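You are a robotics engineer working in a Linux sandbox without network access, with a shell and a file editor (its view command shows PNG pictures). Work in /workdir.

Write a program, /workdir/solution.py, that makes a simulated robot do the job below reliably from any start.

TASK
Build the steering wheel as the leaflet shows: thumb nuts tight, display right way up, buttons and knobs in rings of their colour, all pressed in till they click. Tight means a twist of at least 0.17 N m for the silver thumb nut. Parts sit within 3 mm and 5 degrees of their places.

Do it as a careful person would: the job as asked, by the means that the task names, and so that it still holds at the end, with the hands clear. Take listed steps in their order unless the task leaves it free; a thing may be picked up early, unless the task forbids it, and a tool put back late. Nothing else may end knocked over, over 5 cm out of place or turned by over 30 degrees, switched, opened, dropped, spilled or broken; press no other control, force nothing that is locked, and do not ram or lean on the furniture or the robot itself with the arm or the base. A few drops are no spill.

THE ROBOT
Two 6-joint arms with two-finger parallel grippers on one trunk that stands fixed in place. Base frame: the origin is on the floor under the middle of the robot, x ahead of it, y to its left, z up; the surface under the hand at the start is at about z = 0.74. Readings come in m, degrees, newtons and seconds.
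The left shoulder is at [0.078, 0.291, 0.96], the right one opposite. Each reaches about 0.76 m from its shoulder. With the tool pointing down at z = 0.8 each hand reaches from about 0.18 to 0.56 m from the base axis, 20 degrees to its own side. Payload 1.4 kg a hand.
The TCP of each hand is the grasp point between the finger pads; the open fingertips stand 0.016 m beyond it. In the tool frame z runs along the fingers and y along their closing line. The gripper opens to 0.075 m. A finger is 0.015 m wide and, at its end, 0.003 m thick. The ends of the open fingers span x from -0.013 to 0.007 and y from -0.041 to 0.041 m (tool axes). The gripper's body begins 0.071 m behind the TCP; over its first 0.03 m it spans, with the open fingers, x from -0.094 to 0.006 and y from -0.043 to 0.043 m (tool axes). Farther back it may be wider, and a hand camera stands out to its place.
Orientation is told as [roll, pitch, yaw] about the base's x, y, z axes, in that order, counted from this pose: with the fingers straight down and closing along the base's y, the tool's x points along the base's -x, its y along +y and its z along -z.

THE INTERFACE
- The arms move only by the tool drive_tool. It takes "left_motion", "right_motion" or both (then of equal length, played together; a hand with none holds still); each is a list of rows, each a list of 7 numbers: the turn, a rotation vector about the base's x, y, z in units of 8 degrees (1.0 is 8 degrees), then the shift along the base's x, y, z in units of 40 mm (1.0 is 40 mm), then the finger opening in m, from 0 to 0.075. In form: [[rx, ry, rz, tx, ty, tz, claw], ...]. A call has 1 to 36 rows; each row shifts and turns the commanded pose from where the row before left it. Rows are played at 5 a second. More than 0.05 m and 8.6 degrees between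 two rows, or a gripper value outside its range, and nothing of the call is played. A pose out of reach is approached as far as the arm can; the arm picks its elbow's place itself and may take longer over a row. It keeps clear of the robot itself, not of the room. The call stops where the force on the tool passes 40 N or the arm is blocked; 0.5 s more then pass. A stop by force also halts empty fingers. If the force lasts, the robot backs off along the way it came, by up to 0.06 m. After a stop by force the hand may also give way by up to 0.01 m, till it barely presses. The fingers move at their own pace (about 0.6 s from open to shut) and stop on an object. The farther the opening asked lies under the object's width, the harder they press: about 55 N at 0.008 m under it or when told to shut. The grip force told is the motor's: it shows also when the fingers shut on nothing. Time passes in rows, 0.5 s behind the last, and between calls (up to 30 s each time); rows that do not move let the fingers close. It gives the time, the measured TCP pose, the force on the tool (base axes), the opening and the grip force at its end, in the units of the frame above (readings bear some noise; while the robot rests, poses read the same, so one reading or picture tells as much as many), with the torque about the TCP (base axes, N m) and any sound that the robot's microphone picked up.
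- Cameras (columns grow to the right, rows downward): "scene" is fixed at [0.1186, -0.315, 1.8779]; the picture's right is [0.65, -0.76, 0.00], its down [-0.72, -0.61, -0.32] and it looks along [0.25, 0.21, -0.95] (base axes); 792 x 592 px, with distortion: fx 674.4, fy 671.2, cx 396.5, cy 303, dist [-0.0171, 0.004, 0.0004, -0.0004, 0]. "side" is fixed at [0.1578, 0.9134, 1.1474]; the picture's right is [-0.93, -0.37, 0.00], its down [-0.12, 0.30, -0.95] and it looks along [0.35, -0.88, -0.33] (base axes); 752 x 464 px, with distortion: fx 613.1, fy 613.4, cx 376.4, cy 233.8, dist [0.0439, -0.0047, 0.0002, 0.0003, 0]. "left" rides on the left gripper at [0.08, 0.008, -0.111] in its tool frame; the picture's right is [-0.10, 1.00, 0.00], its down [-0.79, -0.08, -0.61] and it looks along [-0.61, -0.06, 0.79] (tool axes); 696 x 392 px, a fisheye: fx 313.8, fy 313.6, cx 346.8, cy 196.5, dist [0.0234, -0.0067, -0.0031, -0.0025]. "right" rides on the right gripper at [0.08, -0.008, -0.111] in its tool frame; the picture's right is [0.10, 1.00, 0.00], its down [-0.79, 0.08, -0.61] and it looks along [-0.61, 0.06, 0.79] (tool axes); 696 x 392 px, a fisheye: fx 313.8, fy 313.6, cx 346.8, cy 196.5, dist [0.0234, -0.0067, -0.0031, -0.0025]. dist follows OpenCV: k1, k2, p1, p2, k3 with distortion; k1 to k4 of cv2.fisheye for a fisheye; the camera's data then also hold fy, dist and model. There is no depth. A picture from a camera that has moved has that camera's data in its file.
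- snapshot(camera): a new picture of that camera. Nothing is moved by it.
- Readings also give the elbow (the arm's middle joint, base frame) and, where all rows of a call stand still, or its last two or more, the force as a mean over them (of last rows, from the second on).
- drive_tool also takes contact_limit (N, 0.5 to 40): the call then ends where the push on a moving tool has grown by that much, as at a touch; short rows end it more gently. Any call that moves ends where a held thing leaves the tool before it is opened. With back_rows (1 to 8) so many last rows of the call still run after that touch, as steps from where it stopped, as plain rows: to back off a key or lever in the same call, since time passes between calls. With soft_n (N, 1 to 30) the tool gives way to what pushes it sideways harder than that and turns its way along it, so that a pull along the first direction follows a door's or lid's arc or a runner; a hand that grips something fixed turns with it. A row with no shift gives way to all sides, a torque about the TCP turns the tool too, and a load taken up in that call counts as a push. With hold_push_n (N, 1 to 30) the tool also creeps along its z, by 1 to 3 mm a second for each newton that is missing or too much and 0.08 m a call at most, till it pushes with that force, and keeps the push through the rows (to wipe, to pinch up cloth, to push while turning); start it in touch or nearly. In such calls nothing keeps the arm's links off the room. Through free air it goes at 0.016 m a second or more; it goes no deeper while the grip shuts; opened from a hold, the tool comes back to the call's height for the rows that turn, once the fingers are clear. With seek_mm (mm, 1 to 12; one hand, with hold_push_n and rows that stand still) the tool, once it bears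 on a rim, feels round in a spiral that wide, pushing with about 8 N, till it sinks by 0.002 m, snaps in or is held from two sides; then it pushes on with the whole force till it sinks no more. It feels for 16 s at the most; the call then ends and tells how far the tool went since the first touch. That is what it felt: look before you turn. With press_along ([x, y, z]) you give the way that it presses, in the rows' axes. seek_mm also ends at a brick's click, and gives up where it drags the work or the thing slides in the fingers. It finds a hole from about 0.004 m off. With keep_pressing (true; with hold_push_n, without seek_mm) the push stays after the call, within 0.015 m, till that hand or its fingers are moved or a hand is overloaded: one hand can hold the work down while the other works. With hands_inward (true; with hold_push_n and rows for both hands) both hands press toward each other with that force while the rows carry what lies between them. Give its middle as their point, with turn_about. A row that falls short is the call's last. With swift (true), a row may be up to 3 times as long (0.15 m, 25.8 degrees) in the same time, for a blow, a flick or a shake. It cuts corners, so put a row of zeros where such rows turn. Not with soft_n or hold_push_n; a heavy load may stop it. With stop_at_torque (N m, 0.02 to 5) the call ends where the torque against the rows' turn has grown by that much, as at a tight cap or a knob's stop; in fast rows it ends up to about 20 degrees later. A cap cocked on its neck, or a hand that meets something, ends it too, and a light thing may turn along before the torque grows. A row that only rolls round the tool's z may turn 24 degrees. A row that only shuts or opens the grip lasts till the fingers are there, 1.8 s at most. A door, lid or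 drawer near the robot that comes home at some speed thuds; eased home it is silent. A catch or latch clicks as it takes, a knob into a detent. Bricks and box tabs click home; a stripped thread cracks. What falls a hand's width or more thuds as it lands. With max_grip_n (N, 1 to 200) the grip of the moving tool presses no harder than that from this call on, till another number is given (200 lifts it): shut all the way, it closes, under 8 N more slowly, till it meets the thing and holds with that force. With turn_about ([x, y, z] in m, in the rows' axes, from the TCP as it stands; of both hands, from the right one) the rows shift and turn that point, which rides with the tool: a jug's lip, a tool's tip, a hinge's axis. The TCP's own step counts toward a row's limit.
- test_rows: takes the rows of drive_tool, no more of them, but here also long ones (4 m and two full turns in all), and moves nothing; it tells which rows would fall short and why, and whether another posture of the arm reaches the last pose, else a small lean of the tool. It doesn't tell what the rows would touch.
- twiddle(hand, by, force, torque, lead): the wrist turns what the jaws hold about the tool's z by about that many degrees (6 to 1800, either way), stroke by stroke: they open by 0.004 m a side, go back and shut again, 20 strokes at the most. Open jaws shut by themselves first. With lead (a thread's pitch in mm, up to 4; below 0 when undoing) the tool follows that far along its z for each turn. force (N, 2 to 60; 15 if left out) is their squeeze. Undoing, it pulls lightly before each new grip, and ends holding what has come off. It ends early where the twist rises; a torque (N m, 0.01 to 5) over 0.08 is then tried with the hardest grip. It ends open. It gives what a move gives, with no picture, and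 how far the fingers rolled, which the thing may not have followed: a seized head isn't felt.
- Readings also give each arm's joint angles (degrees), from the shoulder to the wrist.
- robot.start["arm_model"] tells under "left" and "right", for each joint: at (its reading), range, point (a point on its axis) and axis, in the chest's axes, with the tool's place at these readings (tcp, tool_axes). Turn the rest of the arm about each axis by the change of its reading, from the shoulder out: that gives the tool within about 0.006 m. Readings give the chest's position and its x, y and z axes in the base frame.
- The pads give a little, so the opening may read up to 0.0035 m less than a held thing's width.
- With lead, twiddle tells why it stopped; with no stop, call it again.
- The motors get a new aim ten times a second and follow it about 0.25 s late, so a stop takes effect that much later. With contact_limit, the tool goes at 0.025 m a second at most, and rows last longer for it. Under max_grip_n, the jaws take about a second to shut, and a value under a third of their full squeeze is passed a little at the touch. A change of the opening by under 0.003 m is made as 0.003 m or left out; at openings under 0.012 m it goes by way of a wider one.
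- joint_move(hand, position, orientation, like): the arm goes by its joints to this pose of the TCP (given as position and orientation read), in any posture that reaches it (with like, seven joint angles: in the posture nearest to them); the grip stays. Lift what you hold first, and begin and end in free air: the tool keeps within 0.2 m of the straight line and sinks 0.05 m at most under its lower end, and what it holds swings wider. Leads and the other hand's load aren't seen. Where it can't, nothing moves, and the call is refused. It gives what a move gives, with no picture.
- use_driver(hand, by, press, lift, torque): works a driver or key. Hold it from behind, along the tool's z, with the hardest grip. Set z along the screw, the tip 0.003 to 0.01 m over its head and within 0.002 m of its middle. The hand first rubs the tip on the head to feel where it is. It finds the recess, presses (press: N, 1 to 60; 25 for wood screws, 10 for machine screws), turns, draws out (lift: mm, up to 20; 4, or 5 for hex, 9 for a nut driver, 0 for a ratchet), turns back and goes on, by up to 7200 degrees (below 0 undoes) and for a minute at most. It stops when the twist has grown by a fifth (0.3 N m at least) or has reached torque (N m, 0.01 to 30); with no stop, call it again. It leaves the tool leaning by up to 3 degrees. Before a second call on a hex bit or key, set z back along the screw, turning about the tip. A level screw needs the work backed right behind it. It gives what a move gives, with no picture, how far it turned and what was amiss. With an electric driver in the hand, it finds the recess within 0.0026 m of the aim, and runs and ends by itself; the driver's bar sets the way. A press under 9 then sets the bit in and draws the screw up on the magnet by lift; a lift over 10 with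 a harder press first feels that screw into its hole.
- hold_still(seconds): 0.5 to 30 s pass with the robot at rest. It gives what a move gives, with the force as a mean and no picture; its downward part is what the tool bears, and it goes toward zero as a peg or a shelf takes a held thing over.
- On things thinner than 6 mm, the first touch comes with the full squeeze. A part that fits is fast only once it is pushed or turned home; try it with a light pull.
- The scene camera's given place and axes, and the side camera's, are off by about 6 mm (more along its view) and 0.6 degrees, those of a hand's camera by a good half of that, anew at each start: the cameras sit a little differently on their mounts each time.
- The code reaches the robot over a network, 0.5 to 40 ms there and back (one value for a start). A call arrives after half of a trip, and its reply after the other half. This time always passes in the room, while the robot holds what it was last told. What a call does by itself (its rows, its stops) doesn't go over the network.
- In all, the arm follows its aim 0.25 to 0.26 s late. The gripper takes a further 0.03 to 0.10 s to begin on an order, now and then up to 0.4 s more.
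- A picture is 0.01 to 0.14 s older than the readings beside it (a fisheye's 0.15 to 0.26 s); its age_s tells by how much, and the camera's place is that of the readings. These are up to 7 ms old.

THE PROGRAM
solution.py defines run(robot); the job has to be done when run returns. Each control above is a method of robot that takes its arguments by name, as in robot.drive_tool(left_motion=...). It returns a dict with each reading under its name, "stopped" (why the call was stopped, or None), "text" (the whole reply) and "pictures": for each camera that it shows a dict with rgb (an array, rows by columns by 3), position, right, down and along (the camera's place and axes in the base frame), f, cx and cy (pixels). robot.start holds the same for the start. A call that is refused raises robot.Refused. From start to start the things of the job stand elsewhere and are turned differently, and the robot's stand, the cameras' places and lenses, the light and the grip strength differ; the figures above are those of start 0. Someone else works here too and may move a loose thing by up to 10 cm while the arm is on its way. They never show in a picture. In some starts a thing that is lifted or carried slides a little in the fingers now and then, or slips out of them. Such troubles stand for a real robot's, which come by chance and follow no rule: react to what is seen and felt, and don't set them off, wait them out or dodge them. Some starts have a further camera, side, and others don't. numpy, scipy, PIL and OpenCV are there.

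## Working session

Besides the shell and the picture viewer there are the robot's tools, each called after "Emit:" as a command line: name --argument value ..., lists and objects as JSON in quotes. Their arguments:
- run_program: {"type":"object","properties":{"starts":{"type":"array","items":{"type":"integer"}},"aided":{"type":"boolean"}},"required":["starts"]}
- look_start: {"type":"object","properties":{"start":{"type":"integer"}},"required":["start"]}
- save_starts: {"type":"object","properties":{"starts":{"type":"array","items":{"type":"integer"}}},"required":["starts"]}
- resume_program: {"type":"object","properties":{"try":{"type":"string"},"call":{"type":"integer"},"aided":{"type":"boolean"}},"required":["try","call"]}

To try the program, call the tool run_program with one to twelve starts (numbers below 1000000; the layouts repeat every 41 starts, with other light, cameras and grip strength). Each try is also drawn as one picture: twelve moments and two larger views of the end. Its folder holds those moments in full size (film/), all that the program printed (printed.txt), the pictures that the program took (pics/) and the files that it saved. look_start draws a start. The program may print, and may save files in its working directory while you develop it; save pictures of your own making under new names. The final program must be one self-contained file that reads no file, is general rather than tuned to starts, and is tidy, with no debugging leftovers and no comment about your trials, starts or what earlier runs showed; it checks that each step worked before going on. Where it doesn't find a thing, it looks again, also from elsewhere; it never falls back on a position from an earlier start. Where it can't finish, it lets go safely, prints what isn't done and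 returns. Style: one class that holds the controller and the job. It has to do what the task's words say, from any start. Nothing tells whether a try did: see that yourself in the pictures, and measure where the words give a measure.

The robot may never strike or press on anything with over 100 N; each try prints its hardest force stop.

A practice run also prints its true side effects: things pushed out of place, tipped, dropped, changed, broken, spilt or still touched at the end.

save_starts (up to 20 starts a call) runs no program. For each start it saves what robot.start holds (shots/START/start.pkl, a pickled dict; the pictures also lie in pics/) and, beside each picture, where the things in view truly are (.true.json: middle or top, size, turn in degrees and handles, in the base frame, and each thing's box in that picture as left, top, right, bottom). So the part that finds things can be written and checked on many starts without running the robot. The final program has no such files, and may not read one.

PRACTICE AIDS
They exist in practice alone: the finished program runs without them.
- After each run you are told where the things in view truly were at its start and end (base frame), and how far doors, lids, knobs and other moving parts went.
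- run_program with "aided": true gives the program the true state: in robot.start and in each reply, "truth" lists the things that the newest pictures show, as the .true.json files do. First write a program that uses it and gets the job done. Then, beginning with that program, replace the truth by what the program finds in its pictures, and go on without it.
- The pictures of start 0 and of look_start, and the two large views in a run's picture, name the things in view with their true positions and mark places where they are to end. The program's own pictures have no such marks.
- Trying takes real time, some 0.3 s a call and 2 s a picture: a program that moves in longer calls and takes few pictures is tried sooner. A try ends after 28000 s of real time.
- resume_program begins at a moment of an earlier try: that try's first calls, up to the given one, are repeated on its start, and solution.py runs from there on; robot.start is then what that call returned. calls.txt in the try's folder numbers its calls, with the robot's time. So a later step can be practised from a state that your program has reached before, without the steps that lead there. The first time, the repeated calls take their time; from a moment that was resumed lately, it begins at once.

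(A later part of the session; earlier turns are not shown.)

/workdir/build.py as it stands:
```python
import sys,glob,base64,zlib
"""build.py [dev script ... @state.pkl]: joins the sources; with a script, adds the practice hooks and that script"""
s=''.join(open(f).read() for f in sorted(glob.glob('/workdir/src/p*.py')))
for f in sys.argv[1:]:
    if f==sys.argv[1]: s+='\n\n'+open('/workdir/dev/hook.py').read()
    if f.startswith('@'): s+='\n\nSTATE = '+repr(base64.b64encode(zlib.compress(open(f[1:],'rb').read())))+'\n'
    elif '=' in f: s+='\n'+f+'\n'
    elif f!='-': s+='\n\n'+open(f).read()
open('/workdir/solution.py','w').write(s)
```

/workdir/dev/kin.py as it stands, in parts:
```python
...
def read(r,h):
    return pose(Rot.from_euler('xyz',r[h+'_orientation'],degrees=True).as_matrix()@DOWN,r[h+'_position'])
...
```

```bash
cd /workdir; du -sh runs/* | sort -h | tail -5; rm -f runs/02*/o*.jpg runs/02*/s*.pkl runs/03[01]*/o*.jpg runs/03[01]*/s*.pkl runs/01*/o*.jpg runs/01*/s*.pkl; du -sh /workdir; df -h /workdir | tail -1; python build.py dev/probe/drop.py MAXFAIL=4 MAXCALLS=1150; wc -l solution.py; python -c "import ast;ast.parse(open('solution.py').read())"; cat src/p9_steps.py
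```

```text
103M	runs/029_start5
104M	runs/027_start5
111M	runs/027_start14
143M	runs/027_start10
178M	runs/027_start43
770M	/workdir
/dev/vda        252G  3.1G   79G   4% /
2529 solution.py

    # ------------------------------------------------------------ taking and laying down

    def locate(self, part, aside):
        """Looks closely at a part with the hand that is to take it, and gives the plan for that."""
        if part["name"] not in self.known:
            self.search([part])
        if part["name"] not in self.known:
            raise Trouble(f"the {part['name']} is nowhere to be seen")
        way, looked = self.plan(part, aside), []
        hand = way["hand"] if way else min(HANDS, key=lambda hand: np.linalg.norm(self.centre(part) - shoulder_of(hand)))
        while hand not in looked:
            looked.append(hand)
            self.take_turn(hand)
            self.inspect(hand, part)
            way = self.plan(part, aside, hand)
            hand = way["hand"] if way else hand
        self.take_turn(hand)
        return way

    def approach(self, hand, name, hold, opening):
        """Brings the tool to just over a pose on a thing, looking at that thing on the way down."""
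        def above(height):
            T = self.resting(self.things[name]) @ hold
            return pose(height * way_out(T)) @ T

        self.grasp(hand, opening)
        self.travel(hand, above(0.045))
        for height in (0.022, 0.011):
            if not self.see(hand, name) and not self.is_blind(hand, above(0.0)):
                raise Trouble(f"the {name} does not show under the fingers")
            self.sink(hand, above(height), 0.15)
        return above

    def hover(self, hand, T, point):
        """Creeps up to a true pose until this point on the tool is over its place, and gives the step that is left there."""
        for _ in range(4):
            self.sink(hand, T, 0.05)
            miss = step_between(self.tool(hand) @ pose(point), T @ pose(point))
            if np.linalg.norm(miss[:2]) < 1 * MM:
                break
        return miss

    def draw_out(self, hand, part):
        """Moves a part that has just been taken out from under the work or the robot's shelf."""
        T = self.where(part["name"])
        higher = [name for name in self.seated if self.where(name)[2, 3] > T[2, 3] + 5 * MM]
        boxes = self.obstacles(self.known - set(higher))[len(self.blocks):] + ROBOT_BOXES
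        angles, lengths = combinations(range(0, 360, 30), np.arange(0, 0.06, 0.005))
        moves = pose(spin("z", angles)[:, :3, 0] * lengths[:, None])
        gaps = clearance(moves @ T, corners_of(part["shape"]), boxes, 0.012)
        best = np.argmax(gaps - lengths / 10)
        if lengths[best] > 0:
            self.rise(hand, 0.009, 0.2)
            self.glide(hand, moves[best] @ self.tool(hand), 0.2)

    def pick(self, part, way):
        """Takes a part in the planned way, lifts it and sees how it sits in the fingers."""
        name, hand, hold = part["name"], way["hand"], self.resting(part) @ way["poses"]
        opening = float(opening_for(hold, way["widths"]))
        self.failed_holds[name].append((hand, hold))
        above = self.approach(hand, name, way["poses"], opening)
        self.sink(hand, above(0.0))
        if self.tool(hand)[2, 3] > above(0.007)[2, 3]:
            raise Trouble(f"the fingers met something beside the {name}")
        source, width = self.resting(part), self.grasp(hand, 0.0)
        in_hand = inverse(self.tool(hand)) @ source
        least = 2 * part["core"][2] if is_long(part) else part["holds"]["widths"].min()
        if not 0.8 * least - 1 * MM < width < 1.1 * way["widths"] + 3 * MM:
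            self.grasp(hand, opening)
            if width < 3 * MM:
                self.false_places.append(self.centre(part))
            raise Trouble(f"the fingers did not shut on the {name}")
        self.believe(name, in_hand, spread_of(1.5, 1.5, 1.5, 2, 3, 2), hand)
        self.overturned -= {name} - self.misfits
        self.misfits.discard(name)
        self.held = {"hand": hand, "part": part, "width": width, "source": source, "taken at": self.tool(hand), "square": False}
        if source[2, 3] > TABLE + 0.018 and source[2, 2] > 0.995 and "blocks" in part:
            self.blocks.append(box_around(carry(source, at_height(part["blocks"], 0) * MM), heading(source[:3, 0])))
        self.draw_out(hand, part)
        self.rise(hand, 0.035, 0.3)
        self.held["width"] = self.reading[hand + "_grip_width"]
        view, square = self.snap(hand), squared(part, in_hand, self.held["width"])
        if square is not None:
            to_beat = -1.0 if alike(part, in_hand, square) else self.measure(view, name)["merit"] - 0.1
            self.believe(name, square, spread_of(1.5, 1.0, 1.5, 1.5, 3, 1.5), hand)
            self.held["square"] = self.measure(view, name)["merit"] > to_beat
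        if not self.held["square"]:
            self.believe(name, in_hand, spread_of(1.5, 1.5, 1.5, 3, 3, 3), hand)
        self.observe(view, name, SLIDE if self.held["square"] else spread_of(3, 3, 3, 12, 12, 12))
        self.failed_holds[name].pop()
        self.clicked.discard(name)

    def drag(self, part):
        """Draws a part that no hand can take into easier reach, with the shut fingers on its top."""
        name, T = part["name"], self.resting(part)
        hand, start, move, end = self.plan_drag(part)
        self.take_turn(hand)
        above = self.approach(hand, name, inverse(T) @ start, 0.0)
        self.hover(hand, shift(z=5 * MM) @ above(0.0), PAD)
        self.touch_down(hand, 0.005)
        self.glide(hand, pose(1.15 * move) @ self.tool(hand), 0.1, 1.0, hold_push_n=5, press_along=[0, 0, -1])
        self.withdraw(hand)
        self.believe(name, end, spread_of(20, 20, 3, 5, 5, 20))

    def load_at(self, T, height=0.0):
        """The tool's pose that puts the held part this high over the pose T."""
        return shift(z=height) @ T @ inverse(self.value[self.held["part"]["name"]])

    def let_go(self, T):
        """The held part is at T from now on."""
        self.believe(self.held["part"]["name"], T, spread_of(3, 3, 3, 3, 3, 5), anchor=self.held["hand"] + " fingers")
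        self.held = None

    def release(self, T):
        hand, width = self.held["hand"], self.held["width"]
        self.let_go(T)
        self.grasp(hand, width + 0.011)
        self.withdraw(hand)

    def lay_down(self, place):
        """Sets the held part down at this pose, by feel."""
        hand, name = self.held["hand"], self.held["part"]["name"]
        self.tried_places[name].append(place)
        self.travel(hand, self.load_at(place, 0.03))
        self.observe(self.snap(hand), name, SLIDE)
        self.sink(hand, self.load_at(place, 0.012))
        self.touch_down(hand, 0.012)
        if self.where(name)[2, 3] > place[2, 3] + 0.01:
            self.blocks.append(box_around(carry(place, corners_of(self.things[name]["shape"]))))
            raise Trouble(f"something is in the way under the {name}")
        self.release(place)

    # ------------------------------------------------------------ seating

    def see_base(self, view):
        return self.observe(view, self.base(), spread_of(0.6, 0.6, 0.3, 0.2, 0.2, 0.5))

    def look_at_work(self, hand):
        """Measures the held part and the work in one view, and tells whether the work showed."""
        view, name = self.snap(hand), self.held["part"]["name"]
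        self.loosen(name, spread_of(0.2, 0.1, 0.2, 0.2, 0.4, 0.2))
        self.observe(view, name, SLIDE)
        return self.see_base(view)

    def height_over_seat(self):
        """How high the held part is over its seat, as read and as seen; the arm may be bent by a load, so nothing is learnt."""
        hand, part = self.held["hand"], self.held["part"]
        value, spread = dict(self.value), self.spread.copy()
        read = step_between(self.seat_of(part), self.where(part["name"]))
        self.loosen(hand + " play", np.eye(6) * PLAY ** 2)
        self.look_at_work(hand)
        seen = step_between(self.seat_of(part), self.where(part["name"]))
        self.value, self.spread = value, spread
        return (read[2] + seen[2]) / 2 if np.linalg.norm(seen[:2]) < 8 * MM else np.inf

    def insert(self):
        """Brings the held part over its seat, lets it find its way in, and tries to press it home."""
        hand, part = self.held["hand"], self.held["part"]
        name, depth, plate = part["name"], part["depth"], part["kind"] == "plate"
        proud = 0.0 if plate else max(part["proud"], overhang(self.load_way())[0])
        twist = spin("z", part["turns"][self.seating_costs(hand, part, self.load_way(), self.obstacles()).argmin()])

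        def above(height):
            """A leaning tool slides forward when it touches, so it aims a little short."""
            T = self.load_at(self.seat_of(part) @ twist, depth + height)
            return shift(*-4 * MM * T[:2, 2] * np.linalg.norm(T[:2, 2])) @ T

        def is_in(share):
            return name in self.clicked or self.height_over_seat() < proud + share * (depth - proud)

        def goes_in(share):
            if not is_in(share):
                return False
            if part["kind"] not in CLICKING or name in self.clicked:
                return True
            self.press(hand, name, 30)
            return is_in(0.35)

        top = max(0.04, self.seat_of(part)[2, 3] + 0.085 - (above(0.0) @ self.value[hand + " camera"])[2, 3])
        self.travel(hand, above(top))
        self.brought.add(name)
        for width in (5, 7, 9, 9):
            seen = self.look_at_work(hand)
            for height in (top / 2, 0.009):
                self.sink(hand, above(height), 0.15)
                seen |= self.look_at_work(hand)
            if not seen:
                self.distrust(hand)
                raise Trouble(f"the seat of the {name} does not show")
            aside = shift(*self.random.normal(0, 1.3 * MM, 2) * (plate and width > 5))
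            miss = self.hover(hand, aside @ above(0.004), self.value[name][:3, 3])
            if np.linalg.norm(miss[:2]) < 4 * MM and np.linalg.norm(miss[3:]) < math.radians(9):
                self.touch_down(hand, depth - proud + 0.004)
                if goes_in(0.35):
                    return
                self.push(hand, 8, 2, seek_mm=width)
                if goes_in(0.4 if plate else 0.55):
                    return
                self.push(hand, 2)
            self.rise(hand, max(above(0.7 * top)[2, 3] - self.tool(hand)[2, 3], 0.005), 0.15)
        raise Trouble(f"the {name} does not go in")

    def seat(self):
        """Seats the held part and lets it go."""
        hand, part = self.held["hand"], self.held["part"]
        self.insert()
        self.push(hand, 2)
        self.release(self.where(part["name"]))
        return hand

    def seen_at_seat(self, hand, part):
        """How far a part is seen from its seat, in the room's axes; None where it does not show there."""
        view = self.snap(hand)
        self.see_base(view)
        view["camera"], seat = self.where(hand + " camera"), self.seat_of(part)
        screens, doubt = self.screens(view, part["name"]), spread_of(0.6, 0.6, 4, 1.5, 1.5, 1)
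        fits = [fit_shape(view, part["shape"], seat, doubt, screens, 6, shift(z=z) @ seat) for z in np.arange(0, 0.013, 0.003)]
        fits = [fit for fit in fits if fit["share"] > part["shows"] and fit["count"] > 15 and fit["pose"][2, 3] > seat[2, 3] - 4.5 * MM]
        return step_between(seat, max(fits, key=lambda fit: fit["share"])["pose"]) if fits else None

    def confirm(self, hand, part):
        """Counts a part as seated if it is seen down at its seat, from where the hand is or from elsewhere; gives its height there."""
        name = part["name"]
        self.seated.pop(name, None)
        self.known.add(name)
        self.believe(name, self.seat_of(part), spread_of(0.5, 0.5, 0.3, 0.15, 0.15, 1), anchor=self.base())
        for yaw in (None, 50, -50):
            if yaw is not None:
                self.look_at(hand, self.seat_of(part)[:3, 3], yaw, 20, 0.17 + np.linalg.norm(corners_of(part["shape"]), axis=1).max())
            off = self.seen_at_seat(hand, part)
            if off is not None and off[2] < part["proud"] + 3 * MM:
                self.seated[name] = off[2]
                return off[2]
        self.false_places.append(self.centre(part))
        raise Trouble(f"the {name} does not sit at its seat")

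    def reject(self, part):
        """A part sits wrongly at its seat, and has to come off again."""
        del self.seated[part["name"]]
        self.misfits.add(part["name"])

    def press_home(self, part):
        """Presses on a seated part with the shut fingers until it clicks, and gives the hand that did.
        Leaning fingers slide forward as they press, so they begin short of its middle."""
        _, half_width, height = corners_of(part["shape"]).max(0)
        point = self.seat_of(part)[:3, 3] + height * UP
        leans = touching(tool_pose((0, 0, 0), *combinations(ANY_TURN, range(-12, 51, 6))))
        ahead = leans[:, :3, 2] * (1, 1, 0)
        leans = pose(-0.9 * half_width * ahead * np.linalg.norm(ahead, axis=1, keepdims=True)) @ leans
        way = {"poses": leans, "widths": np.zeros(len(leans))}
        costs = {hand: self.costs(hand, pose([point + 4 * MM * UP]), way, self.obstacles(), 0.0)[0] + 3 * leans[:, 2, 2]
                 + 0.2 * (hand in self.parked) for hand in HANDS}
        hand = min(HANDS, key=lambda hand: costs[hand].min())
        if costs[hand].min() == np.inf:
            raise Trouble(f"no hand can press the {part['name']}")
        on_base = inverse(self.where(self.base())) @ pose(point) @ leans[costs[hand].argmin()]
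        self.take_turn(hand)
        self.approach(hand, self.base(), on_base, 0.0)
        self.touch_down(hand, 0.011)
        if part["name"] not in self.clicked:
            self.press(hand, part["name"], 54)
        self.rise(hand, 0.045)
        return hand

    # ------------------------------------------------------------ tightening

    def plan_strokes(self, part):
        """The hand, its hold on a nut that is on its stud, and the yaw about which it can turn that nut and by how much."""
        boxes, options = self.obstacles([part["name"]]), []
        for hand, hold in itertools.product(HANDS, holds([((0, 0), 0, 22, 0)], [5.5], range(2, 57, 4))["poses"]):
            place = pose(self.seat_of(part)[:3, 3])
            yaws = heading(place[:3, 3] - shoulder_of(hand)) + np.arange(-115, 116, 5)
            free = self.ease(hand, place @ spin("z", yaws) @ hold, 0.036, boxes) > 0.4
            for good, run in itertools.groupby(zip(yaws, free), lambda pair: pair[1]):
                span = [yaw for yaw, _ in run]
                merit = min(span[-1] - span[0], 180) + 200 * -hold[2, 2] - 30 * (hand in self.parked)
                if good and span[-1] - span[0] >= 20:
                    options.append((merit, hand, hold, np.mean(span), min(span[-1] - span[0], 180) / 2))
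        if not options:
            raise Trouble(f"no hand can turn the {part['name']}")
        return max(options, key=lambda option: option[0])[1:]

    def tighten(self, part):
        """Runs a nut down stroke by stroke, and tightens it until it holds well over the twist that is asked."""
        name, to_go = part["name"], self.seated[part["name"]] / MM * 360
        if to_go < 2 * 360 and name not in self.efforts:
            self.reject(part)
            self.overturned.add(name)
            raise Trouble(f"the {name} went on upside down")
        hand, hold, middle, most = self.plan_strokes(part)
        rate = 14 * min(1.0, 0.1 / (0.06 + 0.22 * np.linalg.norm(hold[:2, 2])))
        squeeze, yaw, turned, tight = 0.018, middle, 0.0, False

        def at(angle):
            return pose(self.seat_of(part)[:3, 3]) @ spin("z", angle) @ hold

        def swing(start, end, opening, wait, pace=rate, trust=0.0, **options):
            """Turns the hand about the nut; open fingers go a little higher, clear of the clamp plate."""
            self.opening[hand] = opening
            shares = np.r_[np.zeros(wait), eased(abs(end - start) / pace), [1.0, 1.0] * (trust > 0)]
            lifts = np.where(np.arange(len(shares)) < len(shares) - 2, 4 * MM * (trust > 0), 0.0)
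            path = [self.told_for(hand, shift(z=lift) @ at(start + share * (end - start))) for share, lift in zip(shares, lifts)]
            self.drive(hand, path, trust, swift=True, **options)
            return (start + end) / 2 + wrap(heading(self.tool(hand)[:3, 1]) - heading(at((start + end) / 2)[:3, 1]))

        def twists(opening, enough=np.inf):
            """The greatest twist at the wrist after any of some short steps."""
            steps, found = middle + np.linspace(1, -1, 5) * min(20, most), []
            swing(yaw, steps[0], 0.036, 2, trust=0.4)
            for start, end in zip(steps, steps[1:]):
                reached = swing(start, end, opening, 3 * (not found), 5)
                found.append(self.reading[hand + "_torque"][2])
                if found[-1] > enough or (enough < np.inf and not holds_the_nut()):
                    break
            return reached, max(found)

        def holds_the_nut():
            return self.reading[hand + "_grip_width"] > 0.0193 and self.reading[hand + "_gripper_force"] > 5

        self.take_turn(hand)
        self.approach(hand, self.base(), inverse(self.where(self.base())) @ at(yaw), 0.036)
        self.sink(hand, at(yaw))
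        yaw, idle = twists(0.036)
        near_end = name in self.efforts
        self.efforts.append(name)
        while turned < to_go + 4.5 * 360:
            if near_end:
                yaw, twist = twists(squeeze - 3.5 * MM, idle + 0.3)
                tight = twist > idle + 0.3 and holds_the_nut()
                if tight or not holds_the_nut():
                    break
            half = most if turned > 80 else min(most, 25)
            swing(yaw, middle + half, 0.036, 2, trust=0.4)
            yaw = swing(middle + half, middle - half, squeeze, 2, stop_at_torque=0.24)
            turned += max(middle + half - yaw, 20)
            if self.reading[hand + "_grip_width"] < squeeze + 0.5 * MM and not holds_the_nut():
                break
            squeeze += np.clip((self.reading[hand + "_gripper_force"] - 24) * 0.07 * MM, -0.5 * MM, 0.5 * MM)
            near_end = self.reading["stopped"] or self.reading[hand + "_torque"][2] > idle + 0.2 or turned > min(to_go, 6.3 * 360)
        self.grasp(hand, 0.036)
        self.rise(hand, 0.04)
        if self.confirm(hand, part) > 3 * MM or not tight:
            raise Trouble(f"the {name} is not tight")

    # ------------------------------------------------------------ the job

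    def recover(self):
        """Gets the hands clear, and lays down what they hold: at a free place, or else where it was taken."""
        for hand in HANDS:
            if hand not in self.parked:
                self.withdraw(hand)
        if self.held:
            try:
                place = self.plan_load(True)
            except Trouble:
                place = self.held["source"]
                if self.costs(self.held["hand"], place[None], self.load_way(), [], 0.0, -0.3).min() == np.inf:
                    place = self.held["taken at"] @ self.value[self.held["part"]["name"]]
            self.lay_down(place)

    def set_down(self):
        """Sets the held part down on whatever is under it."""
        for _ in range(2):
            self.touch_down(self.held["hand"], 0.08)
        self.release(self.where(self.held["part"]["name"]))

    def attempt(self, action, *arguments):
        """Tells whether an action went without trouble."""
        try:
            action(*arguments)
        except (Trouble, self.robot.Refused) as trouble:
            print(f"Trouble: {trouble}.")
            return False
        return True

    def advance(self, part, aside):
        """Moves a part on by one step: within reach, to a better place, or to its seat and fast."""
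        name = part["name"]
        if name not in self.seated:
            aside = aside or name in self.misfits
            way = self.locate(part, aside)
            if np.linalg.norm(self.where(name)[:3, 3] - self.seat_of(part)[:3, 3]) < part["proud"] + 3 * MM and not aside:
                hand = min(HANDS, key=lambda hand: hand in self.parked)
            elif way is None:
                return self.drag(part)
            else:
                self.pick(part, way)
                place = self.plan_load(aside)
                if place is not None:
                    return self.lay_down(place)
                hand = self.seat()
            self.confirm(hand, part)
        if part["kind"] == "nut":
            self.tighten(part)
        elif part["kind"] in CLICKING and name not in self.clicked:
            self.confirm(self.press_home(part), part)
            self.efforts.append(name)
            if name not in self.clicked:
                if self.efforts.count(name) % 3 == 0:
                    self.reject(part)
                raise Trouble(f"the {name} did not click")
        self.done.append(name)

    def work_on(self, part, aside=False):
        """Advances a part and tells whether that went well; if not, gets ready for another try."""
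        went_well = self.attempt(self.advance, part, aside)
        if not went_well and not any(self.attempt(self.recover) for _ in range(3)) and self.held:
            self.set_down()
        return went_well

    def survey(self):
        self.search(self.fixtures + self.parts)
        if "jig" not in self.known:
            raise Trouble("the jig is nowhere to be seen")
        corners = np.concatenate([carry(self.where(name), corners_of(self.things[name]["shape"])) for name in self.known])
        among = np.zeros(self.bare.shape, np.uint8)
        cv2.fillConvexPoly(among, cv2.convexHull(((corners - GRID[0, 0])[:, :2] / GRID_STEP).astype(np.int32)), 1)
        self.bare &= among > 0

    def fit(self, parts):
        """Fits the parts of one step, in any order; one that gives trouble waits for the others."""
        waiting = [part for part in parts if part["name"] not in self.done]
        while waiting:
            part = waiting.pop(0)
            name, went_well = part["name"], self.work_on(part)
            self.patience[name] -= 1 if went_well else 2
            if name not in self.done and self.patience[name] > 0:
                waiting.insert(0 if went_well else len(waiting), part)
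            elif name not in self.done and part["kind"] == "plate":
                raise Trouble(f"the {name} could not be fitted")
            elif name not in self.done and name not in self.seated:
                self.known.discard(name)

    def check_over(self):
        """Looks at the pressed parts once more; one that has come loose or is not at its seat is not done."""
        for part in self.parts:
            if part["kind"] in CLICKING and part["name"] in self.done:
                hand = min(HANDS, key=lambda hand: hand in self.parked)
                if not (part["name"] in self.clicked and self.attempt(self.confirm, hand, part)):
                    self.done.remove(part["name"])

    def build(self):
        self.survey()
        for part in self.parts:
            for _ in range(4):
                if part["name"] not in self.known or "blocks" in part or not self.is_hemmed_in(part):
                    break
                self.work_on(part, aside=True)
        for _, step in itertools.groupby(self.parts, lambda part: part["name"] if part["kind"] == "plate" else part["kind"]):
            self.fit(step)
        self.check_over()
        self.patience = {name: max(left, 6) for name, left in self.patience.items()}
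        self.fit(self.parts)

    def run(self):
        self.attempt(self.build)
        if self.held:
            self.attempt(self.set_down)
        for hand in HANDS:
            if not self.attempt(self.park, hand):
                self.attempt(self.rise, hand, 0.1)
        missing = [part["name"] for part in self.parts if part["name"] not in self.done]
        print("Not done: " + ", ".join(missing) + "." if missing else "The steering wheel is built.")


def run(robot):
    WheelBuilder(robot).run()
```

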